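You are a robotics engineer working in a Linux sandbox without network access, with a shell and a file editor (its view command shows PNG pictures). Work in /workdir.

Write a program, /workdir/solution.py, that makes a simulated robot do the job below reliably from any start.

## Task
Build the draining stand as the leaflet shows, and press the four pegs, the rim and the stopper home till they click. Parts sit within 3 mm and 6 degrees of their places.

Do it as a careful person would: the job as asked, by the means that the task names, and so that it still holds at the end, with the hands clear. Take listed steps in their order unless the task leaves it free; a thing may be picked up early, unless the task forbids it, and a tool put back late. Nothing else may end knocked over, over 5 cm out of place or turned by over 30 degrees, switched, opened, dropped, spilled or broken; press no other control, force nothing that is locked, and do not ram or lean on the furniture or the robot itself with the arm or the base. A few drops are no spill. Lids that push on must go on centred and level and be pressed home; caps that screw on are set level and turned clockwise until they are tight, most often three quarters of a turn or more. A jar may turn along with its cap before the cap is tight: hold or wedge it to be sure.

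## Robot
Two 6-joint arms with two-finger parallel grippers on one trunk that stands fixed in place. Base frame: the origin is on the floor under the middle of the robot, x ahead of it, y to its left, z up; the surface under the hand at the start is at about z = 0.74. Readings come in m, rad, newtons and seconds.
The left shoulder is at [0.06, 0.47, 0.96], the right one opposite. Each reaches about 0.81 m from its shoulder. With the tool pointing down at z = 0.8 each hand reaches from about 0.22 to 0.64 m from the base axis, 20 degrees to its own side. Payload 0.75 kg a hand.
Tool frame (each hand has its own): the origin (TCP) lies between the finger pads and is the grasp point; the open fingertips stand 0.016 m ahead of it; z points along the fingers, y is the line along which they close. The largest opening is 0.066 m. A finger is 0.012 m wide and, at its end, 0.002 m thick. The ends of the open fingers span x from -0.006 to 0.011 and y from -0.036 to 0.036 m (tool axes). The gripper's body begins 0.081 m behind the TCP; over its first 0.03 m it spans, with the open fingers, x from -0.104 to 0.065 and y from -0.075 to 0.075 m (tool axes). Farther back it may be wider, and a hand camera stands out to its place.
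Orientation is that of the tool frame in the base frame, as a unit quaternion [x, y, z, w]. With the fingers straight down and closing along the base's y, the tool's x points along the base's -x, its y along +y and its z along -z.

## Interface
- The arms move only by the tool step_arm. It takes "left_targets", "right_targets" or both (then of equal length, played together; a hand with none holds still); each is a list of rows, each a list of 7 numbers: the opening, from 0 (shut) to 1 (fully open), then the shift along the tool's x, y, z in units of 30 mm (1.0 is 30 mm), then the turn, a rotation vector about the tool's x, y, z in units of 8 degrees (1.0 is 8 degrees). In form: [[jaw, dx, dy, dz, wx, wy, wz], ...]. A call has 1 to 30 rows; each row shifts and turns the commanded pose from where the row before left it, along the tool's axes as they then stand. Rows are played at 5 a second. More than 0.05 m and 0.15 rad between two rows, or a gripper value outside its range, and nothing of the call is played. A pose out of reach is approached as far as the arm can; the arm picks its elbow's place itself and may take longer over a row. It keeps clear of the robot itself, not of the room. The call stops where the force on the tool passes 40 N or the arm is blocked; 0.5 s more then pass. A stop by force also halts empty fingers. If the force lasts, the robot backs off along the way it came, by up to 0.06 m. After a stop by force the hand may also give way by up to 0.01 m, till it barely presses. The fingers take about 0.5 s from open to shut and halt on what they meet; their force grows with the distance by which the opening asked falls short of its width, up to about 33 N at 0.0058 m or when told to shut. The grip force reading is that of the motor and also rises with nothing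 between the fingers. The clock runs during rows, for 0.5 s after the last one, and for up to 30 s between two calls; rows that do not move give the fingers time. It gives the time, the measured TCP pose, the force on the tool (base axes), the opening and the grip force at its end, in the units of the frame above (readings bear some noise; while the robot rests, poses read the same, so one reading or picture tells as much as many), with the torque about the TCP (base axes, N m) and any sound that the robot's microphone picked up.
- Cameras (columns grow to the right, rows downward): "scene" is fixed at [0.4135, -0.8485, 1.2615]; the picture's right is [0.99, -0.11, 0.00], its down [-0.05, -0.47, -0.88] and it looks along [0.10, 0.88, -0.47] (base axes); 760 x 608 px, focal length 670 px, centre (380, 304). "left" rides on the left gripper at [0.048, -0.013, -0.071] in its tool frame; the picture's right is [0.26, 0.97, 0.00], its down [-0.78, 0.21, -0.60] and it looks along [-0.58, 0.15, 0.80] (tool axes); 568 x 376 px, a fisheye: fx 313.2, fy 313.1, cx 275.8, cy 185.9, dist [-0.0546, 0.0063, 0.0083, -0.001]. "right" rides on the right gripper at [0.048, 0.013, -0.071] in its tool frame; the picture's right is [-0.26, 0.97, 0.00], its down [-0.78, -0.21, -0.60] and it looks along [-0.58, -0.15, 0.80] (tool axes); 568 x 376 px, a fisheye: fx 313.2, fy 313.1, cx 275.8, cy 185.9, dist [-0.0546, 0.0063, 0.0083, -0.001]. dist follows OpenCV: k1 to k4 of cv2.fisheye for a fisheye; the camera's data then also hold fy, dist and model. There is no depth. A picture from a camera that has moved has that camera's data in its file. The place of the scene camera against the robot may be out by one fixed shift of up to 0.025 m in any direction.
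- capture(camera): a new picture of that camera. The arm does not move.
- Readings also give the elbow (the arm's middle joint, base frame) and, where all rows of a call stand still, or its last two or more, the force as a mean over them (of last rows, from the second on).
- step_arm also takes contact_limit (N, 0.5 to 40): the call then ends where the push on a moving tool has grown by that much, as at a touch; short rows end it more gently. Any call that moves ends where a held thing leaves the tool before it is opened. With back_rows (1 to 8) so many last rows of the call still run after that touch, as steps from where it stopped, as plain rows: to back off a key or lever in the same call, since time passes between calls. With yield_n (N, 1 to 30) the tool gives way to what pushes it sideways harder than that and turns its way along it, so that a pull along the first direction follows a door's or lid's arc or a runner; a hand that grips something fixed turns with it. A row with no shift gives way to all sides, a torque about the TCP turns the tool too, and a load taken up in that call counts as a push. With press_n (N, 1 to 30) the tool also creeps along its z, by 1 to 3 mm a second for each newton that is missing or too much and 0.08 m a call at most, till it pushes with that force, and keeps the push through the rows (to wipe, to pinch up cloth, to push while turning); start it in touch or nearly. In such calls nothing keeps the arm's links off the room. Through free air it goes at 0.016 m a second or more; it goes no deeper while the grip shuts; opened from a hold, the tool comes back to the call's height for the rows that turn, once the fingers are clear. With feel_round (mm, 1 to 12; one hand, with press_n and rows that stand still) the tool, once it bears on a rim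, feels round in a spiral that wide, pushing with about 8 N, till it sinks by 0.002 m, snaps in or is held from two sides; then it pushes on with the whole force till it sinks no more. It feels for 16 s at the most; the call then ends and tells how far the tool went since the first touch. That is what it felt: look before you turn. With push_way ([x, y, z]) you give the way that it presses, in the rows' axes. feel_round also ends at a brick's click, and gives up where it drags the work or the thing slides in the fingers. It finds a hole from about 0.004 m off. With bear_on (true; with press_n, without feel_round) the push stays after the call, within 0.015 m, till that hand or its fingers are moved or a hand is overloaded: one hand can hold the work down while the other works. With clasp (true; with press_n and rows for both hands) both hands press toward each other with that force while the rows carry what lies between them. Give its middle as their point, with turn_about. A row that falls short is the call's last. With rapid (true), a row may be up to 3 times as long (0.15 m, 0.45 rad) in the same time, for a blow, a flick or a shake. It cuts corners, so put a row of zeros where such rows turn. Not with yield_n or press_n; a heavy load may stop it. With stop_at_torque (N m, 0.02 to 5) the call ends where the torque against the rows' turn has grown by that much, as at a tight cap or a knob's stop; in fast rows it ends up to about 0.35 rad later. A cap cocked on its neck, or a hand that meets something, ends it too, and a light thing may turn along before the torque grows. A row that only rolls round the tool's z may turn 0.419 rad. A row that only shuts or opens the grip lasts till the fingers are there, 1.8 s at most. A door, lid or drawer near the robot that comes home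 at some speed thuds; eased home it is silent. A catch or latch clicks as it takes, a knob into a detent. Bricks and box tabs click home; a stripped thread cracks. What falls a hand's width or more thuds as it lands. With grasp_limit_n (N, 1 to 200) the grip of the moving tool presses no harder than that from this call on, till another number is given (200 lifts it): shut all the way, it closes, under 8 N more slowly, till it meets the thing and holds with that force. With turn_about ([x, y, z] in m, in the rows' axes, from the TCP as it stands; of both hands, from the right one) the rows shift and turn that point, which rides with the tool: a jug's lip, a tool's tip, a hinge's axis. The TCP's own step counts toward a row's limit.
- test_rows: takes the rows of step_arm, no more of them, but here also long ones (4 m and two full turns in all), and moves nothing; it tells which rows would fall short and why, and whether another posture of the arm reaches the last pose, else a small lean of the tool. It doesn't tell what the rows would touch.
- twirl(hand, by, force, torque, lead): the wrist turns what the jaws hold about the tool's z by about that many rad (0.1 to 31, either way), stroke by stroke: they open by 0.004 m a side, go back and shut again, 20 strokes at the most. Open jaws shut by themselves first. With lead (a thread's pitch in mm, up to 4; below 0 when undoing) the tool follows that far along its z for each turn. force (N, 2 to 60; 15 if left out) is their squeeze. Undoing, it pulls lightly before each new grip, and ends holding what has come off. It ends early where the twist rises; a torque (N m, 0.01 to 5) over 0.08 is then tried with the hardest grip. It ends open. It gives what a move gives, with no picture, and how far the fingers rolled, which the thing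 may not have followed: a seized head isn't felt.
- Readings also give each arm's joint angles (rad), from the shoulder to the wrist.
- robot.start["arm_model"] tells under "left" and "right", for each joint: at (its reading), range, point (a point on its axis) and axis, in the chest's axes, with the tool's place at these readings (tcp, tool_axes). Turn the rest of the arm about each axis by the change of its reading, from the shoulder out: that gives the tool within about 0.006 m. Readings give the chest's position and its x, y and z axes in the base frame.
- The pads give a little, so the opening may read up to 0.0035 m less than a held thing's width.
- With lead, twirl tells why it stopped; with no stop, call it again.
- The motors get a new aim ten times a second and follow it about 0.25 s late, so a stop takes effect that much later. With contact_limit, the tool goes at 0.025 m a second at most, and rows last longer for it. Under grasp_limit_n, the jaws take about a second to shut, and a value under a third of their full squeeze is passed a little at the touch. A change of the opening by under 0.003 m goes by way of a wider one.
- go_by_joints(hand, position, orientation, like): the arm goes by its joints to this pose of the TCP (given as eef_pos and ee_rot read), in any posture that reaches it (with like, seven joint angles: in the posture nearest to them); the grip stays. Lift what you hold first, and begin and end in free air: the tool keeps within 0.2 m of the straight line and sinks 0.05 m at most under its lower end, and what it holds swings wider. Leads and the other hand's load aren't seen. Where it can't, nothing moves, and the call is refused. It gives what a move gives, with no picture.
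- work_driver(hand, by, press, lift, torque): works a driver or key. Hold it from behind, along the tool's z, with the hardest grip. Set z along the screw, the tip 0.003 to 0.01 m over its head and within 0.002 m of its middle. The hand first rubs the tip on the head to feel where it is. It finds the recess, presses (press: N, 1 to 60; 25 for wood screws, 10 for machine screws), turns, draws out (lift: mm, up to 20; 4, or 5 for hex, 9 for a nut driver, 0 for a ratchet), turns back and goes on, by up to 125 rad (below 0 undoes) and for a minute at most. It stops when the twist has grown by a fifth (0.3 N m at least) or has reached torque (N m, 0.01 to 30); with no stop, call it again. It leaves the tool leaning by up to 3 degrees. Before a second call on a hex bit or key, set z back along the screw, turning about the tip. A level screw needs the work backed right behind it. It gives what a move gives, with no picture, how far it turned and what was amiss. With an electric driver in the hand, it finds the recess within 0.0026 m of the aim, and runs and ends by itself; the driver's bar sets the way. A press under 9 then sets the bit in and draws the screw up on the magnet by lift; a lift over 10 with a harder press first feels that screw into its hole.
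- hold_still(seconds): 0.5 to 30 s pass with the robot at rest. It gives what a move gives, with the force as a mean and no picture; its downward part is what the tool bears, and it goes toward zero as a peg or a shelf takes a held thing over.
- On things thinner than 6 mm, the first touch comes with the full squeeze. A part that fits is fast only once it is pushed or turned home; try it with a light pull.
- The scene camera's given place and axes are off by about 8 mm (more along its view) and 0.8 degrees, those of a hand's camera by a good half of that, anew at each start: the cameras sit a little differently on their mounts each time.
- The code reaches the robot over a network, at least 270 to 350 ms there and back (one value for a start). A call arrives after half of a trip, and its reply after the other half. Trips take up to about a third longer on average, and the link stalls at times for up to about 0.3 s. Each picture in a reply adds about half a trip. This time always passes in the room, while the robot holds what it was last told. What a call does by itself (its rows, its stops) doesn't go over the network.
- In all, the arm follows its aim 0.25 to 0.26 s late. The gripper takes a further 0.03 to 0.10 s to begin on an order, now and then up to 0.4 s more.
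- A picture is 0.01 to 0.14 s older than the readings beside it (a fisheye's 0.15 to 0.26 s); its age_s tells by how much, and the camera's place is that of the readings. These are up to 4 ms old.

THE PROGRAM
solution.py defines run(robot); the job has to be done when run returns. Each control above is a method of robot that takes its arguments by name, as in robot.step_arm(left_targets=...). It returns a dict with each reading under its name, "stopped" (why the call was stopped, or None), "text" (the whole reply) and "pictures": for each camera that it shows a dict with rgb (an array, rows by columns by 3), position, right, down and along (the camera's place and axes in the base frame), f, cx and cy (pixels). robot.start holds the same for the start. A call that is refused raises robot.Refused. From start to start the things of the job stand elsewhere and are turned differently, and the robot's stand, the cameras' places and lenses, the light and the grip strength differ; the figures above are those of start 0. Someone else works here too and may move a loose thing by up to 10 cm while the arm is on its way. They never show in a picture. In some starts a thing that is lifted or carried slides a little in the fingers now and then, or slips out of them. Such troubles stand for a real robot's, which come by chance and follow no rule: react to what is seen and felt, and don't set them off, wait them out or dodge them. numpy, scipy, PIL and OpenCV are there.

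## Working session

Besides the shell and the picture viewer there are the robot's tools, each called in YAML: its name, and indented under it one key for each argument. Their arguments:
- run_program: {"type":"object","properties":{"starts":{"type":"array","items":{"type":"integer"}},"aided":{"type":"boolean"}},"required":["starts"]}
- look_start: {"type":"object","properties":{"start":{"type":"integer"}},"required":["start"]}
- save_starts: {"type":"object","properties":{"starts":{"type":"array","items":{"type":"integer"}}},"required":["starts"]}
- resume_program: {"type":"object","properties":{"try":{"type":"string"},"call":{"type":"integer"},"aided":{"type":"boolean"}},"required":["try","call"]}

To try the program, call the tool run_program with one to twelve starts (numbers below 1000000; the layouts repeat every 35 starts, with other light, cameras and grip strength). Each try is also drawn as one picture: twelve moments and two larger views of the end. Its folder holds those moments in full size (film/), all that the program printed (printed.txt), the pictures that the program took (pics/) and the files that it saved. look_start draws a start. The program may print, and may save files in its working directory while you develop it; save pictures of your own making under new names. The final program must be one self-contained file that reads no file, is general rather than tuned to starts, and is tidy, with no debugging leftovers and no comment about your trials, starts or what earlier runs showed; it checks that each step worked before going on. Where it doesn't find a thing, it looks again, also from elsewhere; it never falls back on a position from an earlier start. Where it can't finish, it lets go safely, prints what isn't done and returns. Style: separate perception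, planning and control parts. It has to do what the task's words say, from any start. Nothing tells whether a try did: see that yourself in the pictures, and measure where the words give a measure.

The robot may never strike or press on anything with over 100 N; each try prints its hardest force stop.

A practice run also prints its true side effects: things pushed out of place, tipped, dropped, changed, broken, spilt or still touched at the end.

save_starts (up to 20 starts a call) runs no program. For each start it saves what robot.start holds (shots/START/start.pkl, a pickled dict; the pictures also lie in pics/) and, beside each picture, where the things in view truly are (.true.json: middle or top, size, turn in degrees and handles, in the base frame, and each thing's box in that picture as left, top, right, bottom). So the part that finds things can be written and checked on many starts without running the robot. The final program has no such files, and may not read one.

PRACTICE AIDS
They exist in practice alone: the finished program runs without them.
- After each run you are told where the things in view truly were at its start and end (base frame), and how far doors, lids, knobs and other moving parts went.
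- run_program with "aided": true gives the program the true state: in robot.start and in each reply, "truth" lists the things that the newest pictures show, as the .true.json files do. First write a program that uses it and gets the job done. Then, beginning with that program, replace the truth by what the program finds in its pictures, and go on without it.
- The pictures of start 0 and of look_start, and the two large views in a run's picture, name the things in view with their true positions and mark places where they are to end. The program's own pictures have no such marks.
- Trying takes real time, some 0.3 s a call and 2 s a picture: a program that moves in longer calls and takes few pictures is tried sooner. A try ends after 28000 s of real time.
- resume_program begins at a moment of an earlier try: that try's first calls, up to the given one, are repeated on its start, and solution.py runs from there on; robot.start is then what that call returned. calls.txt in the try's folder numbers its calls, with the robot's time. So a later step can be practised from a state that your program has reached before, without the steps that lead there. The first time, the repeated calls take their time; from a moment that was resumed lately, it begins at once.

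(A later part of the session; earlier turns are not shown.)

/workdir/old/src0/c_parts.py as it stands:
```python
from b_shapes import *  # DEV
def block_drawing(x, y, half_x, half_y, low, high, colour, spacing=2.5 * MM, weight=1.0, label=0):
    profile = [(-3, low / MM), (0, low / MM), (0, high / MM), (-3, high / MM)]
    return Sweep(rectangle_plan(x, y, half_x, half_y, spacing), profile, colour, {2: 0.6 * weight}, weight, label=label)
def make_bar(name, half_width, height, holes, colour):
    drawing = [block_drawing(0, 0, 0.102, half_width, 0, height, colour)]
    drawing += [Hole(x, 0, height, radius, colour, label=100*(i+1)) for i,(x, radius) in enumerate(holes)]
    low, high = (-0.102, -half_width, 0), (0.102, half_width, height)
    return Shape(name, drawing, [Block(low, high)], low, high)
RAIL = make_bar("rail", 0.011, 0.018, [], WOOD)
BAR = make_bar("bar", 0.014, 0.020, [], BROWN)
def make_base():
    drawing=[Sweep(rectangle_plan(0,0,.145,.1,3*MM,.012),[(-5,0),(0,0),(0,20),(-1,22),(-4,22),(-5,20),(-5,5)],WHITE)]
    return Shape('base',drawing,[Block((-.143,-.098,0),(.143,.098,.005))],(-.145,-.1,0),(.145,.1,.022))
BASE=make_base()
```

```bash
cd /workdir; cat src/a_geometry.py src/b_shapes.py src/c_parts.py
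```

```text
import itertools
from dataclasses import dataclass, replace
from functools import cached_property, lru_cache

import cv2
import numpy as np
from scipy.spatial import ConvexHull
from scipy.spatial.transform import Rotation

# ======================================================================================
# Geometry. Poses are 4 x 4 matrices in the base frame; lengths are in m, angles in rad.
# ======================================================================================

MM = 0.001
DEG = np.pi / 180
EX, EY, EZ = np.eye(3)


def unit(v):
    v = np.asarray(v, float)
    return v / np.maximum(np.linalg.norm(v, axis=-1, keepdims=True), 1e-12)


def norm(v):
    return float(np.linalg.norm(v))


def skew(v):
    return np.array([[0, -v[2], v[1]], [v[2], 0, -v[0]], [-v[1], v[0], 0]])


def turn(vector):
    """The rotation matrix of a rotation vector."""
    return cv2.Rodrigues(np.asarray(vector, float))[0]


def turn_of(rotation):
    """The rotation vector of a rotation matrix."""
    return Rotation.from_matrix(rotation).as_rotvec()


def turn_between(a, b):
    """The smallest rotation that takes direction a to direction b."""
    a, b = unit(a), unit(b)
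    axis = np.cross(a, b)
    if norm(axis) < 1e-9:
        axis = np.cross(a, EX if abs(a[0]) < 0.9 else EY)
    return turn(unit(axis) * np.arctan2(norm(np.cross(a, b)), a @ b))


def pose(position=(0, 0, 0), rotation=np.eye(3)):
    """One pose or, from many positions or rotations, many."""
    matrix = np.zeros(np.broadcast_shapes(np.shape(position)[:-1], np.shape(rotation)[:-2]) + (4, 4))
    matrix[..., :3, :3], matrix[..., :3, 3], matrix[..., 3, 3] = rotation, position, 1
    return matrix


def flat_pose(x, y, z, yaw=0.0):
    return pose((x, y, z), turn(EZ * yaw))


def inverse(matrix):
    return pose(-matrix[:3, :3].T @ matrix[:3, 3], matrix[:3, :3].T)


def carry(matrix, points):
    return np.asarray(points) @ matrix[:3, :3].T + matrix[:3, 3]


def shifted(matrix, shift):
    return pose(matrix[..., :3, 3] + shift, matrix[..., :3, :3])


def nudged(matrix, step):
    """A pose shifted by step[:3] and turned about its own origin by step[3:] (outer axes)."""
    return pose(matrix[:3, 3] + step[:3], turn(step[3:]) @ matrix[:3, :3])


def difference(a, b):
    """The step that nudges pose b onto pose a."""
    return np.r_[a[:3, 3] - b[:3, 3], turn_of(a[:3, :3] @ b[:3, :3].T)]


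def lever(origin, point):
    """Turns a step taken about one origin into the same motion taken about another point."""
    matrix = np.eye(6)
    matrix[:3, 3:] = -skew(point - origin)
    return matrix


def in_axes(rotation):
    """Turns a step given in some axes into the outer axes."""
    return np.kron(np.eye(2), rotation)


def scatter(shift, angle):
    """The covariance of a step from its standard deviations along and about the axes."""
    return np.diag(np.r_[np.broadcast_to(shift, 3), np.broadcast_to(angle, 3)] ** 2)


def ramp(value, low, high):
    return np.clip((value - low) / (high - low), 0, 1)


def yaw_of(matrix):
    return float(np.arctan2(matrix[1, 0], matrix[0, 0]))


def angle_between(a, b):
    return float(np.arccos(np.clip(unit(a) @ unit(b), -1, 1)))


def wrap(angle, period=2 * np.pi):
    return (angle + period / 2) % period - period / 2
from a_geometry import *  # DEV
# ======================================================================================
# Shapes: the edges that a thing shows to a camera, and the room that it takes up.
# Their constructors take millimetres.
# ======================================================================================

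GREEN, WOOD, BROWN, WHITE, BLACK, BLUE, STEEL = range(7)

# An outline parts a colour from any other, a crease a bright face from a darker one,
# a spot is the crease round one of the sleeve's perforations, and a seam is any change of shade.
OUTLINE, CREASE, SPOT, SEAM = range(4)


@dataclass
class Edges:
    """Samples of edges: place, tangent and the way to the side that has the colour (or is brighter)."""
    point: np.ndarray
    tangent: np.ndarray
    inward: np.ndarray
    colour: np.ndarray
    kind: np.ndarray
    weight: np.ndarray

    @staticmethod
    def of(point, tangent, inward, colour, kind, weight=1.0):
        n = len(point)
        return Edges(point, np.broadcast_to(tangent, (n, 3)), np.broadcast_to(inward, (n, 3)),
                     np.full(n, colour), np.full(n, kind), np.full(n, weight))

    @staticmethod
    def join(pieces):
        return Edges(*(np.concatenate(column) for column in zip(*(vars(p).values() for p in pieces))))

    def __getitem__(self, chosen):
        return Edges(*(column[chosen] for column in vars(self).values()))

    def __len__(self):
        return len(self.point)


def circle(count, x=0, y=0):
    """A round plan for a sweep: points and their outward normals."""
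    angle = (np.arange(count) + 0.5) * 2 * np.pi / count
    return np.tile([x * MM, y * MM, 0.0], (count, 1)), np.c_[np.cos(angle), np.sin(angle), np.zeros(count)]


def rectangle(half_x, half_y, spacing, radius=0.0, x=0, y=0):
    """A plan for a sweep: points round a rectangle with rounded corners and their outward normals."""
    points, normals = [], []
    for quarter in range(4):
        spin = turn(EZ * quarter * np.pi / 2)
        a, b = (half_x, half_y) if quarter % 2 == 0 else (half_y, half_x)
        count = max(5, int(2 * (b - radius) / spacing))
        side = [(a, t, 0) for t in ((np.arange(count) + 0.5) / count * 2 - 1) * (b - radius)]
        out = [EX] * count
        steps = int(np.ceil(2 * radius / spacing))
        for angle in (np.arange(steps) + 0.5) / max(steps, 1) * np.pi / 2:
            out.append((np.cos(angle), np.sin(angle), 0))
            side.append((a - radius + radius * out[-1][0], b - radius + radius * out[-1][1], 0))
        points.append(np.array(side) @ spin.T)
        normals.append(np.array(out) @ spin.T)
    return (np.vstack(points) + (x, y, 0)) * MM, np.vstack(normals)


class Sweep:
    """A profile of (outward offset, height) corners, counter-clockwise, swept round a plan.

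    Corners named in creases show even between two faces, the flatter one being the brighter.
    The outline is of the given kind and weight.
    """

    def __init__(self, plan, profile, colour, creases=None, outline=(OUTLINE, 1.0)):
        self.centre, self.outward = plan
        self.profile = np.array(profile, float) * MM
        self.colour, self.creases, self.outline = colour, creases or {}, outline
        self.tangent = np.cross(EZ, self.outward)
        self.rings = self.centre + self.profile[:, 0, None, None] * self.outward + self.profile[:, 1, None, None] * EZ
        step = unit(np.diff(self.profile, axis=0))
        self.along = step[:, 0, None, None] * self.outward + step[:, 1, None, None] * EZ
        self.normals = step[:, 1, None, None] * self.outward - step[:, 0, None, None] * EZ
        self.convex = step[:-1, 0] * step[1:, 1] - step[:-1, 1] * step[1:, 0] > 0
        self.brighter_after = np.abs(step[1:, 0]) > np.abs(step[:-1, 0])
        self.round = bool(np.ptp(self.centre, axis=0).max() < 1e-9)

    def edges(self, eye):
        facing = np.sum(unit(eye - self.rings[:-1]) * self.normals, axis=2)
        pieces = []
        for k in np.flatnonzero(self.convex) + 1:
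            ring, before, after = self.rings[k], facing[k - 1], facing[k]
            border = (before > 0) != (after > 0)
            if k in self.creases:
                shown = (before > 0.12) & (after > 0.12)
                if not self.outline or self.outline[0] == SEAM:
                    shown = (after if self.brighter_after[k - 1] else before) > 0.12
                    border &= ~shown
                bright = self.along[k] if self.brighter_after[k - 1] else -self.along[k - 1]
                pieces.append(Edges.of(ring[shown], self.tangent[shown], bright[shown], self.colour, CREASE, self.creases[k]))
            if self.outline:
                inward = -(self.normals[k - 1] + self.normals[k])
                pieces.append(Edges.of(ring[border], self.tangent[border], inward[border], self.colour, *self.outline))
        return pieces + (self.flanks(eye) if self.round and self.outline else [])

    def flanks(self, eye):
        """The straight outlines of the outer walls of a round thing."""
        offset = eye - self.centre[0]
        bearing, distance = np.arctan2(offset[1], offset[0]), max(norm(offset[:2]), 1e-9)
        pieces = []
        for (r0, z0), (r1, z1) in zip(self.profile[:-1], self.profile[1:]):
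            if z1 - z0 < 2.5 * MM:
                continue
            cosine = (r0 + (r1 - r0) * (offset[2] - z0) / (z1 - z0)) / distance
            if abs(cosine) > 0.98:
                continue
            count = max(2, int((z1 - z0) / (2 * MM)))
            t = ((np.arange(count) + 0.5) / count)[:, None]
            for side in (1, -1):
                out = turn(EZ * (bearing + side * np.arccos(cosine)))[:, 0]
                low, high = self.centre[0] + r0 * out + z0 * EZ, self.centre[0] + r1 * out + z1 * EZ
                pieces.append(Edges.of(low + t * (high - low), unit(high - low), -out, self.colour, *self.outline))
        return pieces


class Holes:
    """The mouths of dark holes, given by their middles, their axes and their radii."""

    def __init__(self, centres, axes, radii, colour, kind=CREASE, weight=1.0, count=14):
        centres = np.array(centres, float)
        axes, radii = np.broadcast_to(axes, centres.shape), np.broadcast_to(radii, len(centres))
        outward = np.array([circle(count)[1] @ turn_between(EZ, axis).T for axis in axes])
        self.axis = np.repeat(axes, count, axis=0)
        ring = (centres[:, None] + radii[:, None, None] * outward).reshape(-1, 3) * MM
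        outward = outward.reshape(-1, 3)
        self.all = Edges.of(ring, np.cross(self.axis, outward), outward, colour, kind, weight)

    def edges(self, eye):
        return [self.all[np.sum(unit(eye - self.all.point) * self.axis, axis=1) > 0.35]]


class Wire:
    """A round wire along a line of points."""

    def __init__(self, line, radius, colour):
        self.line, self.radius, self.colour = line * MM, radius * MM, colour
        self.tangent = unit(np.gradient(line, axis=0))

    def edges(self, eye):
        across = np.cross(self.tangent, unit(eye - self.line))
        clear = np.linalg.norm(across, axis=1) > 0.2
        across = unit(across[clear])
        return [Edges.of(self.line[clear] + side * self.radius * across, self.tangent[clear], -side * across,
                         self.colour, OUTLINE) for side in (1, -1)]


class Block:
    """A solid box with its faces along the axes."""

    def __init__(self, half_x, half_y, low, high, x=0, y=0):
        self.low, self.high = np.array([x - half_x, y - half_y, low]) * MM, np.array([x + half_x, y + half_y, high]) * MM

    def cuts(self, eye, points, grown):
        """Which of the lines from the eye to the points pass through the solid."""
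        way = points - eye
        way = np.where(np.abs(way) < 1e-9, 1e-9, way)
        a, b = (self.low - grown - eye) / way, (self.high + grown - eye) / way
        return np.maximum(np.minimum(a, b).max(axis=1), 0) < np.minimum(np.maximum(a, b).min(axis=1), 1)

    def distance(self, points):
        beyond = np.maximum(self.low - points, points - self.high)
        return np.linalg.norm(np.maximum(beyond, 0), axis=-1) + np.minimum(beyond.max(axis=-1), 0)


class Tube:
    """A solid tube, or with no bore a rod, along z."""

    def __init__(self, bore, radius, low, high, x=0, y=0):
        self.centre, self.bore, self.radius = np.array([x, y]) * MM, bore * MM, radius * MM
        self.low, self.high = np.array([x - radius, y - radius, low]) * MM, np.array([x + radius, y + radius, high]) * MM

    def cuts(self, eye, points, grown):
        way = points - eye
        rise = np.where(np.abs(way[:, 2]) < 1e-9, 1e-9, way[:, 2])
        a, b = (self.low[2] - grown - eye[2]) / rise, (self.high[2] + grown - eye[2]) / rise
        first, last = np.maximum(np.minimum(a, b), 0), np.minimum(np.maximum(a, b), 1)
        start, flat = eye[:2] - self.centre, way[:, :2]
        nearest = np.clip(-(flat @ start) / np.maximum(np.sum(flat ** 2, axis=1), 1e-12), first, last)
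        off = [np.linalg.norm(start + t[:, None] * flat, axis=1) for t in (nearest, first, last)]
        return (first < last) & (off[0] < self.radius + grown) & (np.maximum(off[1], off[2]) > self.bore - grown)

    def distance(self, points):
        off = np.linalg.norm(points[..., :2] - self.centre, axis=-1)
        across = np.maximum(off - self.radius, self.bore - off) if self.bore else off - self.radius
        along = np.maximum(self.low[2] - points[..., 2], points[..., 2] - self.high[2])
        return np.hypot(np.maximum(across, 0), np.maximum(along, 0)) + np.minimum(np.maximum(across, along), 0)


class Beads:
    """A row of solid balls."""

    def __init__(self, centres, radius):
        self.centres, self.radius = centres * MM, radius * MM
        self.low, self.high = self.centres.min(axis=0) - self.radius, self.centres.max(axis=0) + self.radius

    def cuts(self, eye, points, grown):
        way, to_balls = points - eye, self.centres - eye
        length2 = np.sum(way ** 2, axis=1)[:, None]
        dots = way @ to_balls.T
        t = np.clip(dots / length2, 0, 1)
        gap2 = np.sum(to_balls ** 2, axis=1) - 2 * t * dots + t * t * length2
        return gap2.min(axis=1) < (self.radius + grown) ** 2

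    def distance(self, points):
        gap2 = np.sum(points ** 2, axis=-1)[..., None] - 2 * points @ self.centres.T + np.sum(self.centres ** 2, axis=1)
        return np.sqrt(np.maximum(gap2.min(axis=-1), 0)) - self.radius


class Hull:
    """A convex solid, given by its corners in metres."""

    def __init__(self, corners):
        self.corners, self.low, self.high = corners, corners.min(axis=0), corners.max(axis=0)
        hull = ConvexHull(corners)
        self.triangles, self.planes = corners[hull.simplices], np.unique(hull.equations.round(6), axis=0)

    def cuts(self, eye, points, grown):
        normals = self.planes[:, :3]
        outside, rate = normals @ eye + self.planes[:, 3] - grown, (points - eye) @ normals.T
        t = -outside / np.where(np.abs(rate) < 1e-9, 1e-9, rate)
        return np.where(rate <= -1e-9, t, 0).max(axis=1).clip(0) < np.where(rate > -1e-9, t, 1).min(axis=1).clip(max=1)

    def distance(self, points):
        beyond = np.linalg.norm(np.maximum(np.maximum(self.low - points, points - self.high), 0), axis=-1)
        faces = (points @ self.planes[:, :3].T + self.planes[:, 3]).max(axis=-1)
        return np.where(faces > 0, np.maximum(faces, beyond), faces)

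    def surface(self, spacing):
        """The corners, and further points spread over the faces."""
        shares = np.array([(a, b, 24 - a - b) for a in range(25) for b in range(25 - a)]) / 24
        points, chosen = (shares @ self.triangles).reshape(-1, 3), [self.corners[0]]
        points = np.vstack([self.corners, points])
        gaps = np.full(len(points), np.inf)
        while gaps.max() > 0.7 * spacing:
            gaps = np.minimum(gaps, np.linalg.norm(points - chosen[-1], axis=1))
            chosen.append(points[len(chosen) if len(chosen) < len(self.corners) else np.argmax(gaps)])
        return np.array(chosen)


class Shape:
    """A thing in its own frame: the origin is in the middle of its foot, z is up."""

    def __init__(self, drawing, solids):
        self.drawing, self.solids = drawing, solids
        self.low, self.high = np.min([s.low for s in solids], axis=0), np.max([s.high for s in solids], axis=0)
        self.middle, half = (self.low + self.high) / 2, (self.high - self.low) / 2
        self.size = norm(half)
        self.bounds = Block(*half[:2] / MM, self.low[2] / MM, self.high[2] / MM, *self.middle[:2] / MM)

    def edges(self, eye):
        """The edges that show from a point in the thing's frame."""
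        found = Edges.join([piece for element in self.drawing for piece in element.edges(eye)])
        return found[~self.hides(eye, found.point + 1.5 * MM * unit(eye - found.point), -0.7 * MM)]

    def hides(self, eye, points, grown):
        hidden = np.zeros(len(points), bool)
        near = np.flatnonzero(self.bounds.cuts(eye, points, grown))
        if len(near):
            for solid in self.solids:
                hidden[near] |= solid.cuts(eye, points[near], grown)
        return hidden

    def distance(self, points):
        return np.min([solid.distance(points) for solid in self.solids], axis=0)

    @cached_property
    def skin(self):
        """Points spread over the thing's surface."""
        axes = [np.linspace(a, b, int((b - a) / (7 * MM)) + 2) for a, b in zip(self.low, self.high)]
        points = np.array(list(itertools.product(*axes)))
        points = points[np.abs(self.distance(points)) < 4 * MM]
        for _ in range(2):
            slope = np.stack([self.distance(points + 1e-4 * e) - self.distance(points - 1e-4 * e) for e in np.eye(3)], axis=1)
            points = points - unit(slope) * self.distance(points)[:, None]
        return points
from b_shapes import *  # DEV
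# ======================================================================================
# The kit and the gripper, in millimetres.
# ======================================================================================


def slab(half_x, half_y, low, high, colour, spacing=3.1, x=0, y=0, outline=(OUTLINE, 1.0), crease=0.6):
    profile = [(-3, low), (0, low), (0, high), (-3, high)]
    return Sweep(rectangle(half_x, half_y, spacing, 0, x, y), profile, colour, {2: crease} if crease else None, outline)


def mat_shape(half_x=158.8, half_y=398.0, thickness=12.0):
    return Shape([slab(half_x, half_y, -thickness, 0, BLUE, 6.3, crease=0)], [Block(half_x, half_y, -thickness, 0)])


def hoop_holder_shape(half_x=50.0, half_y=105.0, wall=30.0, height=22.0):
    middles = (wall / 2 - half_x, half_x - wall / 2)
    return Shape([slab(wall / 2, half_y, 0, height, WOOD, 3.3, x) for x in middles],
                 [Block(wall / 2, half_y, 0, height, x) for x in middles] + [Block(half_x, half_y, 0, 4)])


def peg_holder_shape(half_x=25.0, half_y=95.0, height=22.0):
    return Shape([slab(half_x, half_y, 0, height, WOOD, 3.3)], [Block(half_x, half_y, 0, height)])


def base_shape(half_x=144.9, half_y=99.6, corner=12.6, wall=17.0, undercut=3.1, floor=6.0,
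               row_x=-33.7, rail_y=36.6, bar_y=-62.3, stud=3.5, stud_top=19.9,
               cup_x=104.0, cup_y=44.6, cup=32.7, cup_bore=28.4, cup_top=19.6,
               spout_x=103.8, spout_y=-55.0, spout_bore=3.8, spout_top=19.5):
    studs = [(row_x + end, y) for end in (-92, 92) for y in (rail_y - 35, rail_y + 35, bar_y)] + [(cup_x, cup_y)]
    side = [(-5, 0), (-undercut, 0), (0, wall - 2), (-1, wall), (-4, wall)]
    drawing = [Sweep(rectangle(half_x, half_y, 3.1, corner), side, WHITE),
               Sweep(circle(60, cup_x, cup_y), [(cup, floor), (cup, cup_top), (cup_bore, cup_top), (cup_bore, floor)],
                     WHITE, {1: 0.4, 2: 0.4}, None),
               Holes([(spout_x, spout_y, spout_top)], EZ, spout_bore, WHITE, count=24)]
    drawing += [Sweep(circle(10, x, y), [(stud, floor), (stud, stud_top), (0, stud_top)], WHITE, {1: 0.3}, None) for x, y in studs]
    solids = [Block(half_x - 4, half_y - 4, 0, floor), Tube(cup_bore, cup, 0, cup_top, cup_x, cup_y),
              Tube(0, 7, 0, spout_top - 1, spout_x, spout_y)]
    solids += [Block(2, half_y - 5, 3, wall - 0.5, side * (half_x - 2.5)) for side in (1, -1)]
    solids += [Block(half_x - 5, 2, 3, wall - 0.5, 0, side * (half_y - 2.5)) for side in (1, -1)]
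    return Shape(drawing, solids + [Tube(0, 4, 0, stud_top, x, y) for x, y in studs])


def drilled_shape(half_y, height, holes, hole, end_hole, sunk, colour):
    mouths = Holes([(x, 0, height - sunk) for x in (*holes, -92, 92)], EZ, [hole] * len(holes) + [end_hole] * 2, colour)
    return Shape([slab(102, half_y, 0, height, colour, 2.6), mouths], [Block(102, half_y, 0, height)])


RAIL_HOLES = (-70, -42, -14, 14, 42, 70)
BAR_HOLES = (-66, -22, 22, 66)


def rail_shape(half_y=11.0, height=18.0, hole=4.36, end_hole=4.33, sunk=1.0):
    return drilled_shape(half_y, height, RAIL_HOLES, hole, end_hole, sunk, WOOD)


def bar_shape(half_y=14.0, height=20.0, hole=6.42, end_hole=4.48, sunk=0.8):
    return drilled_shape(half_y, height, BAR_HOLES, hole, end_hole, sunk, BROWN)


def hoop_shape(half=35.0, wire=4.0, top=90.0):
    spring = top - wire - half
    leg, angle = np.linspace(3, spring, 20), np.linspace(0, np.pi, 42)[1:-1]
    line = np.vstack([np.c_[0 * leg - half, 0 * leg, leg], np.c_[-half * np.cos(angle), 0 * angle, spring + half * np.sin(angle)],
                      np.c_[0 * leg + half, 0 * leg, leg[::-1]]])
    feet = [Sweep(circle(10, x), [(0, 0), (wire - 1, 0), (wire, 1)], GREEN) for x in (-half, half)]
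    return Shape([Wire(line, wire, GREEN)] + feet, [Beads(line, wire)])


def peg_shape(shaft=6.0, cap=6.9, cap_low=85.0, cap_high=96.5, tip=3.9, length=100.0, point=4.5):
    return Shape([Sweep(circle(16), [(0, 0), (point, 0), (shaft, 2), (shaft, cap_low)], WOOD),
                  Sweep(circle(20), [(shaft, cap_low), (cap, cap_low), (cap, cap_high), (tip, length), (0, length)], GREEN)],
                 [Tube(0, shaft, 0, length - 2), Tube(0, cap, cap_low, cap_high), Tube(0, tip, 0, length)])


def grid_shape(radius=24.5, ring=20.0, hub=8.8, bore=4.6, height=8.0):
    return Shape([Sweep(circle(56), [(ring, 0), (radius, 0), (radius, height), (ring, height)], GREEN, {2: 0.5}),
                  Sweep(circle(40), [(radius, height), (ring, height), (ring, 0)], GREEN, {1: 0.6}, None),
                  Sweep(circle(20), [(hub, 0), (hub, height), (bore, height), (bore, 0)], GREEN, {1: 0.5, 2: 1.0}, None)],
                 [Tube(0, radius, 0, height - 0.5)])


def sleeve_shape(radius=28.5, bore=25.5, height=85.0, first_row=20.5, row_pitch=11.0, spot=2.0):
    bearings = [(k + row / 2) * 2 * np.pi / 18 for row in range(5) for k in range(18)]
    axes = np.c_[np.cos(bearings), np.sin(bearings), np.zeros(90)]
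    centres = radius * axes + np.outer(np.repeat(first_row + row_pitch * np.arange(5), 18), EZ)
    wall = [(bore, 1), (bore, 0), (radius, 0), (radius, height), (bore, height), (bore, height - 1)]
    return Shape([Sweep(circle(64), wall, STEEL, {1: 0.5, 2: 0.5, 3: 1.0, 4: 1.0}, (SEAM, 0.25)),
                  Holes(centres, axes, spot, STEEL, SPOT, 0.7, 4)], [Tube(bore, radius, 0, height)])


def rim_shape(flange=28.8, spigot=25.0, bore=22.0, shoulder=8.0, height=16.0):
    profile = [(bore, 1), (bore, 0), (spigot, 0), (spigot, shoulder), (flange, shoulder), (flange, height), (bore, height), (bore, 1)]
    return Shape([Sweep(circle(56), profile, GREEN, {5: 0.6}, (OUTLINE, 1.0)),
                  Sweep(circle(48), [(flange, height), (bore, height), (bore, 0)], GREEN, {1: 0.7}, None)],
                 [Tube(bore, spigot, 0, height), Tube(bore, flange, shoulder, height)])


def stopper_shape(radius=12.0, top=9.6, height=20.0, shoulder=17.6, bore=7.3):
    return Shape([Sweep(circle(36), [(bore, 0), (radius, 0), (radius, shoulder), (top, height), (0, height)], BLACK),
                  Holes([(0, 0, 0)], -EZ, bore, BLACK, weight=0.7)], [Tube(0, radius, 0, shoulder), Tube(0, top, 0, height)])


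@dataclass
class Hold:
    """A place to grip a thing: a point on it, the width there along its y, and how far past it the fingertips go."""
    point: tuple
    width: float
    depth: float
    cost: float = 0.0
    facing: float = 0.0                 # turns that y about the thing's z


@dataclass(eq=False)
class Kind:
    """A kind of thing. folds: how often it looks the same in a turn about z (0: round)."""
    name: str
    shape: Shape
    colour: int
    folds: int
    rests: tuple = (np.eye(3),)         # how it may lie on a level surface
    holds: tuple = ()
    entry: float = 0.0                  # mm from where it first meets its seat to where it is home
    clicks: bool = False
    feet: tuple = ((0, 0, 0),)          # the points that have to meet the seat
    drop: float = 0.0                   # mm above its seat at which the fingers have no more room and let go

    @property
    def round(self):
        return self.folds in (0, 18)


UPRIGHT, ON_SIDE, UPTURNED = np.eye(3), turn(EX * np.pi / 2), turn(EX * np.pi)


def holds_along(width, z):
    return tuple(Hold((x, 0, z), width, 5, abs(x) / 25) for x in (0, -14, 14, -28, 28, -42, 42))


MAT = Kind("mat", mat_shape(), BLUE, 2)
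HOOP_HOLDER = Kind("hoop holder", hoop_holder_shape(), WOOD, 2)
PEG_HOLDER = Kind("peg holder", peg_holder_shape(), WOOD, 2)
BASE = Kind("base", base_shape(), WHITE, 1)
RAIL = Kind("rail", rail_shape(), WOOD, 2, holds=holds_along(22, 10), entry=14, feet=((-92, 0, 0), (92, 0, 0)))
BAR = Kind("peg bar", bar_shape(), BROWN, 2, holds=holds_along(28, 11), entry=14, feet=RAIL.feet)
HOOP = Kind("hoop", hoop_shape(), GREEN, 2, (ON_SIDE,), (Hold((0, 0, 86), 8, 7),), 14, feet=((-35, 0, 0), (35, 0, 0)))
PEG = Kind("peg", peg_shape(), WOOD, 0, (ON_SIDE,), (Hold((0, 0, 91), 13.8, 4), Hold((0, 0, 74), 12, 4, 0.2)), 16, True)
GRID = Kind("grid", grid_shape(), GREEN, 0, holds=(Hold((0, 0, 4.8), 49, 2.5), Hold((0, 0, 7.3), 49, 2.5, 0.3)), entry=14, drop=11.5)
SLEEVE = Kind("sleeve", sleeve_shape(), STEEL, 18, (UPRIGHT, ON_SIDE), (Hold((0, 0, 72), 57, 6), Hold((0, 0, 52), 57, 6, 0.3)), 14)
RIM = Kind("rim", rim_shape(), GREEN, 0, (UPRIGHT, UPTURNED), (Hold((0, 0, 13), 57.6, 3),), 8, True)
STOPPER = Kind("stopper", stopper_shape(), BLACK, 0, (UPRIGHT, ON_SIDE, UPTURNED), (Hold((0, 0, 12), 24, 4),), 12, True)

WALL_HOLDS = [Hold((x, y, 12.5), 4, 3.5, facing=facing) for x, y, facing in
              ((0, -97.5, 0), (0, 97.5, 0), (-143, 0, np.pi / 2), (143, 0, np.pi / 2))]

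# The room that the leaflet on its easel may take up, in the mat's frame.
EASEL = Shape([], [Block(150, 215, -12, 70, 365), Block(130, 215, -12, 290, 385)])

# How the kit is laid out: roughly where the mat lies, the base and the holders on the mat, the hoops and pegs in their holders.
MAT_PLACE = pose((0.48, 0.05, 0.752))
BASE_PLACE = flat_pose(0.0457, 0, 0, -np.pi / 2)
HOOP_HOLDER_PLACE, PEG_HOLDER_PLACE = pose((0.0707, 0.2798, 0)), pose((0.1057, -0.2797, 0))
HOOP_SLOTS = [pose((0, (36 * k - 90) * MM, 4 * MM)) for k in range(6)]
PEG_SLOTS = [pose((0, (67.5 - 45 * k) * MM, 4 * MM)) for k in range(4)]

# Where the parts belong, in the frame of the base.
FLOOR, ROW_X, RAIL_Y, BAR_Y, CUP, SPOUT = 6.0, -33.7, 36.6, -62.3, (104.0, 44.6), (103.8, -55.0)


def seat(x, y, z, yaw=0.0):
    return flat_pose(x * MM, y * MM, z * MM, yaw)


RAIL_SEATS = [seat(ROW_X, RAIL_Y + side, FLOOR) for side in (35, -35)]
HOOP_SEATS = [seat(ROW_X + x, RAIL_Y, FLOOR + 4, np.pi / 2) for x in RAIL_HOLES[::-1]]
GRID_SEAT = SLEEVE_SEAT = seat(*CUP, FLOOR)
RIM_SEAT = seat(*CUP, FLOOR + 77)
STOPPER_SEAT = seat(*SPOUT, FLOOR + 2)
BAR_SEAT = seat(ROW_X, BAR_Y, FLOOR)
PEG_SEATS = [seat(ROW_X + x, BAR_Y, FLOOR + 4) for x in BAR_HOLES]

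TABLE_TOP = 0.74
MAT_TOP = TABLE_TOP + 0.012

OPENING = 0.066
FINGER_END = 15.6 * MM


def corners(half_x, half_y, low, high, x=0, y=0):
    return np.array(list(itertools.product((x - half_x, x + half_x), (y - half_y, y + half_y), (low, high))), float)


def finger_hulls(gap):
    """Both fingers as the corners of convex pieces, in the tool's frame."""
    middle = [(x, y, -35) for x in (-19.2, 19.1) for y in (5, 24)]
    wedge = [(x, y, 15.6) for x in (-1, 8.9) for y in (0, 2)] + middle
    angle = np.arange(12) * np.pi / 6
    bulge = [(x, y, z) for x, z in (*zip(15 + 13.5 * np.cos(angle), -51.5 + 13.5 * np.sin(angle)), (23.1, -44)) for y in (7, 26.2)]
    root = middle + [(x, y, -85) for x in (-30, 20) for y in (7, 26.2)]
    return [(np.array(piece) * MM + (0, gap / 2, 0)) * (1, side, 1) for piece in (wedge, bulge, root) for side in (1, -1)]


def body_hulls(side):
    """The slide, the hand's camera, the housing opposite and the motor; side is 1 for the left hand."""
    return [corners(*box) * MM for box in ((24, 72, -111, -81), (15, 14, -98, -64, 50, -13 * side),
                                           (29, 24, -140, -83, -75), (32, 32, -200, -111))]


class FingerEdges:
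    """The outlines of the open fingers as their own camera sees them."""

    def edges(self, eye):
        lines = (((8.87, 2.1, 15.6), (19.1, 24, -35), 14, (0, 1, 1)), ((8.87, 0.07, 15.6), (-1, 0.07, 15.6), 5, (0, -1, 1)),
                 ((-1, 0.07, 15.6), (-19, 5, -35), 14, (0, -1, 0)))
        pieces = []
        for (a, b, count, outward), side in itertools.product(lines, (1, -1)):
            mirror, way = np.array([1, side, 1]), np.subtract(b, a)
            points = (a + np.linspace(0.1, 0.85, count)[:, None] * way) * MM + (0, OPENING / 2, 0)
            pieces.append(Edges.of(points * mirror, unit(way) * mirror, -unit(outward) * mirror, BLACK, OUTLINE))
        return pieces


FINGERS = Shape([FingerEdges()], [Block(1, 1, -200, -199)])
```

```bash
cd /workdir; cat src/d_camera.py src/e_fitting.py src/f_kinematics.py
```

```text
from c_parts import *  # DEV
# ======================================================================================
# Perception, part 1: pictures, colours and edges.
# ======================================================================================


class Picture:
    """One picture of a hand's fisheye camera, with its colour maps and the place of the camera."""

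    def __init__(self, data):
        self.data = data
        self.rgb = np.asarray(data["rgb"])
        self.focal = np.array([data["f"], data.get("fy", data["f"])])
        self.centre = np.array([data["cx"], data["cy"]]) - 0.5
        self.dist = np.array(data["dist"])
        axes = np.array([data["right"], data["down"], data["along"]]).T
        self.told = pose(data["position"], Rotation.from_matrix(axes).as_matrix())
        self.pose = self.told
        self.height, self.width = self.rgb.shape[:2]
        self.smooth = cv2.GaussianBlur(self.rgb.astype(np.float32), (0, 0), 0.7)
        self.blocked = np.zeros((self.height, self.width), np.uint8)
        self.colours = self.classify()

    def classify(self):
        """How well each pixel fits each colour, from 0 to 1."""
        logs = np.log(cv2.GaussianBlur(self.smooth, (0, 0), 0.8) + 6)
        red, blue = logs[..., 0] - logs[..., 1], logs[..., 2] - logs[..., 1]
        warm = red - blue
        bright = np.maximum(np.maximum(self.smooth[..., 0], self.smooth[..., 1]), self.smooth[..., 2])
        return {
            GREEN: ramp(-np.maximum(red, blue), 0.14, 0.32),
            WOOD: ramp(warm, 0.24, 0.42) * ramp(red, -0.10, 0.0) * ramp(red, 0.45, 0.30),
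            BROWN: ramp(red, 0.17, 0.28) * ramp(red, 0.7, 0.55),
            WHITE: ramp(np.abs(warm), 0.38, 0.24) * ramp(np.abs(red + blue), 0.45, 0.3) * ramp(bright, 70, 120),
            BLACK: ramp(bright, 72, 44) * ramp(np.abs(warm), 0.42, 0.24) * ramp(red + blue, -0.5, -0.3),
            BLUE: ramp(-warm, 0.16, 0.30) * ramp(-warm, 0.78, 0.64),
            STEEL: ramp(warm, 0.42, 0.28) * ramp(red + blue, -0.45, -0.3),
        }

    @cached_property
    def spots(self):
        """The middles of small dark spots that lie in groups on a grey or bluish ground."""
        shade = np.log(self.smooth[..., 2] + 12)
        lines = (np.ones((1, 11)), np.ones((11, 1)), np.eye(9), np.eye(9)[::-1])
        dips = [cv2.morphologyEx(shade, cv2.MORPH_CLOSE, line.astype(np.uint8)) - shade for line in lines]
        least, most = (cv2.GaussianBlur(pick(dips, axis=0), (0, 0), 0.8) for pick in (np.min, np.max))
        ground = cv2.blur(self.colours[STEEL], (11, 11))
        peaks = (least > 0.06) & (least > 0.35 * most) & (least >= cv2.dilate(least, np.ones((5, 5))))
        rows, columns = np.nonzero(peaks & (ground > 0.9) & (self.blocked == 0))
        spots = np.c_[columns, rows].astype(float)
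        if len(spots) < 6:
            return spots[:0]
        groups = spots[np.argsort(np.linalg.norm(spots[:, None] - spots, axis=2), axis=1)[:, :6]]
        long, wide = np.linalg.svd(groups - groups.mean(axis=1, keepdims=True), compute_uv=False).T
        return spots[(wide > 0.3 * long) & (long < 70)]

    def pixels(self, points):
        """Where points, given in the camera's frame, show."""
        off = np.maximum(np.hypot(points[:, 0], points[:, 1]), 1e-12)
        angle = np.arctan2(off, points[:, 2])
        return points[:, :2] * (self.bend(angle) / off)[:, None] * self.focal + self.centre

    def bend(self, angle):
        square = np.minimum(angle, 1.4) ** 2
        k = self.dist
        return angle * (1 + square * (k[0] + square * (k[1] + square * (k[2] + square * k[3]))))

    def project(self, points):
        return self.pixels(carry(inverse(self.pose), np.atleast_2d(points)))

    def sights(self, pixels):
        """The lines of sight of pixels, in the base frame."""
        flat = (np.atleast_2d(pixels) - self.centre) / self.focal
        off = np.maximum(np.linalg.norm(flat, axis=1), 1e-9)
        table = np.linspace(0, 1.4, 400)
        angle = np.interp(off, self.bend(table), table)
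        return np.c_[flat * (np.sin(angle) / off)[:, None], np.cos(angle)] @ self.pose[:3, :3].T

    def on_level(self, pixels, z):
        """Where the lines of sight of pixels meet the level plane at height z."""
        ways = self.sights(pixels)
        return self.pose[:3, 3] + ways * ((z - self.pose[2, 3]) / np.minimum(ways[:, 2], -1e-3))[:, None]

    def block_out(self, hulls):
        """Marks the pixels behind convex pieces, given by their corners, and those outside the lens's circle."""
        mask = np.zeros_like(self.blocked)
        between = np.linspace(0, 1, 8, endpoint=False)[None, :, None]
        for hull in hulls:
            points = carry(inverse(self.pose), hull)
            if points[:, 2].max() > 0.005:
                points[:, 2] = np.maximum(points[:, 2], 0.002)
                order = cv2.convexHull((points[:, :2] / points[:, 2:]).astype(np.float32), returnPoints=False)[:, 0]
                ways = unit(points[order])
                line = (ways[:, None] * (1 - between) + np.roll(ways, -1, axis=0)[:, None] * between).reshape(-1, 3)
                cv2.fillPoly(mask, [np.rint(self.pixels(line)).astype(np.int32)], 1)
        rows, columns = np.ogrid[:self.height, :self.width]
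        mask[np.hypot(columns - self.centre[0], rows - self.centre[1]) > 1.0 * self.focal[0]] = 1
        self.blocked = cv2.dilate(mask, cv2.getStructuringElement(cv2.MORPH_ELLIPSE, (11, 11)))

    def open_at(self, pixels, border=4):
        """Which pixels lie in the picture and not behind the robot."""
        column, row = np.rint(np.clip(pixels, -1, 1e4)).astype(int).T
        inside = (column >= border) & (column < self.width - border) & (row >= border) & (row < self.height - border)
        inside[inside] = self.blocked[row[inside], column[inside]] == 0
        return inside

    def find_edges(self, pixels, normals, edges, reach):
        """Along each normal, the offset (px) of the best edge of the right kind, and its strength."""
        stride = 0.5 if reach <= 6 else 1.0
        side, half = int(2.5 / stride), int(1 / stride)
        offsets = np.arange(-int(reach / stride) - side - 1, int(reach / stride) + side + 2) * stride
        places = pixels[:, None] + offsets[None, :, None] * normals[:, None]
        along = normals[:, None, ::-1] * (1, -1) * np.where(edges.kind == SPOT, 0.3, 1.0)[:, None, None]
        rgb = sum(sample(self.smooth, places + k * along) for k in (-1, 0, 1)) / 3
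        own = np.zeros(places.shape[:2], np.float32)
        for colour in np.unique(edges.colour):
            own[edges.colour == colour] = sample(self.colours[colour], places[edges.colour == colour])

        def at(values, shift):
            return values[:, side + shift:len(offsets) - side + shift]

        fall = at(rgb, -half) - at(rgb, half)
        level = 25 + 0.5 * (at(rgb, -half) + at(rgb, half)).max(axis=2)
        by_colour = ((edges.kind == OUTLINE) & (edges.colour != WHITE) & (edges.colour != BLACK))[:, None]
        dark = ((edges.kind == OUTLINE) & (edges.colour == BLACK))[:, None]
        steep = np.where(by_colour | (edges.kind == SEAM)[:, None], np.linalg.norm(fall, axis=2),
                         np.maximum(fall.mean(axis=2) * np.where(dark, -1.7, 1.7), 0))
        gate = at(own, -side) * np.where(by_colour, ramp(at(own, -side) - at(own, side), 0.1, 0.6), 1)
        peak = (steep[:, 1:-1] >= steep[:, :-2]) & (steep[:, 1:-1] > steep[:, 2:])
        contrast = (steep / level)[:, 1:-1]
        strength = peak * gate[:, 1:-1] * ramp(contrast, 0.04, 0.18)
        centres = offsets[side + 1:-side - 1]
        best = np.argmax(strength * (0.4 + np.minimum(contrast, 0.8)) / (1 + (centres / reach) ** 2), axis=1)
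        rows = np.arange(len(pixels))
        a, b, c = (steep[rows, best + k] for k in range(3))
        found = centres[best] + stride * 0.5 * (a - c) / np.minimum(a - 2 * b + c, -1e-6) * peak[rows, best]
        return found, strength[rows, best] * self.open_at(pixels + found[:, None] * normals, 2)


def sample(image, pixels):
    """The values of an image at a table of pixels."""
    return cv2.remap(image, pixels.astype(np.float32), None, cv2.INTER_LINEAR, borderMode=cv2.BORDER_REPLICATE)
from d_camera import *  # DEV
# ======================================================================================
# Perception, part 2: laying a shape over a picture until its edges fit.
# ======================================================================================

EDGE_NOISE = 0.7            # px, of one edge sample
OUTLINE_BIAS = 0.25         # px by which blur may swell or shrink a whole outline


def shown_edges(picture, shape, place, others):
    """The edges of a thing that a picture should show, and their share of all that face the camera."""
    eye = picture.pose[:3, 3]
    edges = shape.edges(carry(inverse(place), eye))
    points = carry(place, edges.point)
    keep = picture.open_at(picture.project(points))
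    drawn_in = points + 3 * MM * unit(eye - points)
    for other, other_place in others:
        if keep.any():
            back = inverse(other_place)
            margin = -1 * MM if other is MAT.shape else 0.7 * MM
            keep[keep] = ~other.hides(carry(back, eye), carry(back, drawn_in[keep]), margin)
    return edges[keep], edges.weight[keep].sum() / max(edges.weight.sum(), 1e-9)


class Overlay:
    """Edges as they show in a picture, and how they move there with a step of their thing."""

    def __init__(self, picture, edges, place):
        self.edges = edges
        points = carry(place, edges.point)
        self.pixels = picture.project(points)
        shift = np.stack([(picture.project(points + 1e-5 * axis) - self.pixels) / 1e-5 for axis in np.eye(3)], axis=2)
        self.motion = np.concatenate([shift, np.cross((points - place[:3, 3])[:, None], shift)], axis=2)
        normals = unit(np.einsum("nij,nj->ni", shift, edges.tangent @ place[:3, :3].T))[:, ::-1] * (1, -1)
        inward = np.einsum("nij,nj->ni", shift, edges.inward @ place[:3, :3].T)
        self.normals = np.where((np.sum(normals * inward, axis=1) > 0)[:, None], -normals, normals)
        self.slope = np.einsum("ni,nij->nj", self.normals, self.motion)

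    def doubt(self, covariance):
        """By how many pixels the edges may be off."""
        return float(np.sqrt(np.mean(np.sum(self.slope @ covariance * self.slope, axis=1))))


@dataclass
class Fit:
    """Where a thing fits a picture best, what that tells about its pose, and how well it fits."""
    pose: np.ndarray
    information: np.ndarray
    pull: np.ndarray            # the gradient that the edges still have against the prior
    agreement: float            # the share of the shown edges that were found in their places
    share: float                # the share of the thing's edges that show
    found: float                # the number of edge samples that were found in their places
    surprise: float             # the distance from the prior, in standard deviations
    overlay: Overlay  # DEV
    hits: np.ndarray  # DEV


class Blobs:
    """A picture's colour maps, blurred to several scales, for finding a thing from far off."""

    def __init__(self, picture, maps=None):
        self.picture, self.maps, self.blurred = picture, dict(maps or {}), {}

    def map(self, colour, scale):
        picture = self.picture
        if colour not in self.maps:
            self.maps[colour] = spot_map(picture, picture.spots) if colour == STEEL else picture.colours[colour]
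        if (colour, scale) not in self.blurred:
            known = (picture.blocked == 0).astype(np.float32)
            size = (2 * int(scale * 1.2) + 1,) * 2
            total, count = (cv2.blur(cv2.blur(m, size), size) for m in (self.maps[colour] * known, known))
            self.blurred[colour, scale] = total / np.maximum(count, 0.05)
        return self.blurred[colour, scale]

    def scores(self, overlay, steps, scale):
        """How well the outlines fit the colours after each of many steps."""
        edges = overlay.edges
        pixels = overlay.pixels + (steps @ overlay.motion.reshape(-1, 6).T).reshape(len(steps), -1, 2)
        usable = self.picture.open_at(pixels.reshape(-1, 2)).reshape(pixels.shape[:2])
        response = np.zeros(pixels.shape[:2])
        for colour in np.unique(edges.colour):
            mine = edges.colour == colour
            image, across = self.map(colour, scale), overlay.normals[mine] * (scale + 1.5)
            if colour == STEEL:
                response[:, mine] = sample(image, pixels[:, mine])
            else:
                response[:, mine] = sample(image, pixels[:, mine] - across) - sample(image, pixels[:, mine] + across)
        return np.mean(response * usable, axis=1)


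def spot_map(picture, spots):
    image = np.zeros((picture.height, picture.width), np.float32)
    for spot in spots.astype(int):
        cv2.circle(image, tuple(map(int, spot)), 3, 1.0, -1)
    return image


def coarse_overlay(picture, shape, place, others):
    edges, _ = shown_edges(picture, shape, place, others)
    edges = edges[(edges.kind == OUTLINE) | (edges.kind == SPOT)]
    return Overlay(picture, edges[::len(edges) // 130 + 1], place) if len(edges) >= 8 else None


def search(blobs, shape, place, covariance, others):
    """The pose within the prior at which a thing's outline fits the colours best, by annealed sampling."""
    random = np.random.default_rng(0)
    stiffness, spread, best = np.linalg.inv(covariance), covariance, place
    for _ in range(7):
        overlay = coarse_overlay(blobs.picture, shape, best, others)
        if overlay is None:
            break
        doubt = overlay.doubt(spread)
        scale = 8 if doubt > 14 else 4 if doubt > 6 else 2 if doubt > 2.5 else 1
        steps = random.standard_normal((500, 6)) @ np.linalg.cholesky(spread).T
        steps[0] = 0
        offsets = steps + difference(best, place)
        scores = blobs.scores(overlay, steps, scale)
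        scores -= 0.006 * max(scores.max(), 0.05) * np.sum(offsets @ stiffness * offsets, axis=1)
        elite = steps[np.argsort(-scores)[:30]]
        best = nudged(best, elite[:5].mean(axis=0))
        spread = 0.8 * np.cov(elite.T) + 0.1 * spread
        if doubt < 1.5:
            break
    return best


def refine(picture, shape, start, place, covariance, others, reaches):
    """Pulls a thing from a starting pose onto the nearest edges; place and covariance are its prior."""
    stiffness = np.zeros((7, 7))
    stiffness[:6, :6], stiffness[6, 6] = np.linalg.inv(covariance), OUTLINE_BIAS ** -2
    best = start
    for k, reach in enumerate(reaches):
        if k == 0 or k == len(reaches) - 1 or reaches[k - 1] > 4:
            edges, share = shown_edges(picture, shape, best, others)
            if len(edges) < 8:
                return None
        overlay = Overlay(picture, edges, best)
        offset, strength = picture.find_edges(overlay.pixels, overlay.normals, edges, reach)
        slope = np.c_[overlay.slope, edges.kind == OUTLINE]
        step, prior = np.zeros(7), np.r_[difference(best, place), 0]
        for width in np.maximum(np.array([1, 0.6, 0.4, 0.3]) * reach, 0.9):
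            weight = strength * edges.weight / (1 + ((offset - slope @ step) / width) ** 2) ** 2 / max(EDGE_NOISE, reach / 4) ** 2
            information = slope.T @ (slope * weight[:, None])
            step = np.linalg.solve(information + stiffness, slope.T @ (weight * offset) - stiffness @ prior)
        best = nudged(best, step[:6])
    hits = edges.weight * ramp(strength, 0.1, 0.5) * (np.abs(offset - slope @ step) < 1.1)
    information = information[:6, :6] - np.outer(information[6, :6], information[6, :6]) / (information[6, 6] + stiffness[6, 6])
    moved = difference(best, place)
    pull = stiffness[:6, :6] @ moved
    return Fit(best, information, pull, hits.sum() / edges.weight.sum(), share, hits.sum(), float(np.sqrt(moved @ pull)),
               overlay, hits,  # DEV
               )


def align(picture, shape, place, covariance, others=(), blobs=None):
    """The best fit of a thing in a picture, given its prior; None if too little of it shows."""
    edges, _ = shown_edges(picture, shape, place, others)
    if len(edges) < 8:
        return None
    doubt = Overlay(picture, edges, place).doubt(covariance)
    if doubt < 1.0:
        return refine(picture, shape, place, place, covariance, others, (3, 2))
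    fits = [refine(picture, shape, place, place, covariance, others, (8, 5, 3, 2) if doubt > 2 else (5, 3, 2))]
    if doubt > 3 and (doubt > 6 or fits[0] is None or fits[0].agreement < 0.7):
        start = search(blobs or Blobs(picture), shape, place, covariance, others)
        fits.append(refine(picture, shape, start, place, covariance, others, (3, 3, 2, 2) if shape is SLEEVE.shape else (7, 4, 3, 2)))
    return max(filter(None, fits), key=lambda fit: fit.found * fit.agreement, default=None)
from e_fitting import *  # DEV
# ======================================================================================
# The kinematics of an arm.
# ======================================================================================

MOVING_JOINTS = [0, 1, 3, 4, 5, 6]


def about_z(angle):
    c, s, one, zero = np.cos(angle), np.sin(angle), np.ones_like(angle), np.zeros_like(angle)
    return np.stack([c, -s, zero, s, c, zero, zero, zero, one], axis=-1).reshape(np.shape(angle) + (3, 3))


def about_y(angle):
    c, s, one, zero = np.cos(angle), np.sin(angle), np.ones_like(angle), np.zeros_like(angle)
    return np.stack([c, zero, s, zero, one, zero, -s, zero, c], axis=-1).reshape(np.shape(angle) + (3, 3))


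class Chain:
    """A waist, a shoulder, an elbow and a spherical wrist, measured from the robot's arm model."""

    def __init__(self, model, chest):
        angles, points, axes = (np.array(model[key], float)[MOVING_JOINTS] for key in ("at", "point", "axis"))
        self.limits = np.array(model["range"], float)[MOVING_JOINTS]
        self.sense = np.sign(axes[0, 2])
        self.shoulder = points[1] + chest
        upper = points[2] - points[1]
        self.upper, self.fore, self.hand = norm(upper), norm(points[4] - points[2]), norm(model["tcp"] - points[4])
        self.crook = np.arctan2(upper @ about_z(self.sense * angles[0])[:, 0], upper[2]) - angles[1]

    def links(self, joints):
        """The elbow, the wrist and the tool's pose, for one posture or many."""
        joints = np.moveaxis(joints, -1, 0)
        waist = about_z(self.sense * joints[0])
        forearm = waist @ about_y(joints[1] + joints[2])
        elbow = self.shoulder + self.upper * (waist @ about_y(joints[1] + self.crook))[..., 2]
        wrist = elbow + self.fore * forearm[..., 2]
        tool = forearm @ about_z(self.sense * joints[3]) @ about_y(joints[4]) @ about_z(self.sense * joints[5])
        return elbow, wrist, pose(wrist + self.hand * tool[..., 2], tool)

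    def forward(self, joints):
        return self.links(joints)[2]

    def backward(self, tools):
        """The joints for one pose or many (elbow up, wrist bent down); NaN where they are out of reach."""
        way = tools[..., :3, 3] - self.hand * tools[..., :3, 2] - self.shoulder
        span = np.linalg.norm(way, axis=-1)
        cosine = (span ** 2 - self.upper ** 2 - self.fore ** 2) / (2 * self.upper * self.fore)
        bend = np.arccos(np.where(np.abs(cosine) <= 1, cosine, np.nan))
        waist = np.arctan2(way[..., 1], way[..., 0])
        lift = np.arctan2(np.hypot(way[..., 0], way[..., 1]), way[..., 2]) \
            - np.arctan2(self.fore * np.sin(bend), self.upper + self.fore * np.cos(bend))
        rest = np.swapaxes(about_z(waist) @ about_y(lift + bend), -1, -2) @ tools[..., :3, :3]
        roll = np.arctan2(rest[..., 1, 2], rest[..., 0, 2])
        pitch = np.arccos(np.clip(rest[..., 2, 2], -1, 1))
        spin = np.arctan2(rest[..., 2, 1], -rest[..., 2, 0])
        return np.stack([self.sense * waist, lift - self.crook, bend + self.crook,
                         self.sense * roll, pitch, self.sense * spin], axis=-1)

    def jacobian(self, joints):
        """The step of the tool for each joint's turn."""
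        elbow, wrist, tool = self.links(joints)
        waist = about_z(self.sense * joints[0])
        forearm = waist @ about_y(joints[1] + joints[2])
        axes = np.array([self.sense * EZ, waist[:, 1], waist[:, 1], self.sense * forearm[:, 2],
                         (forearm @ about_z(self.sense * joints[3]))[:, 1], self.sense * tool[:3, 2]])
        points = np.array([self.shoulder, self.shoulder, elbow, wrist, wrist, wrist])
        return np.c_[np.cross(axes, tool[:3, 3] - points), axes].T
```

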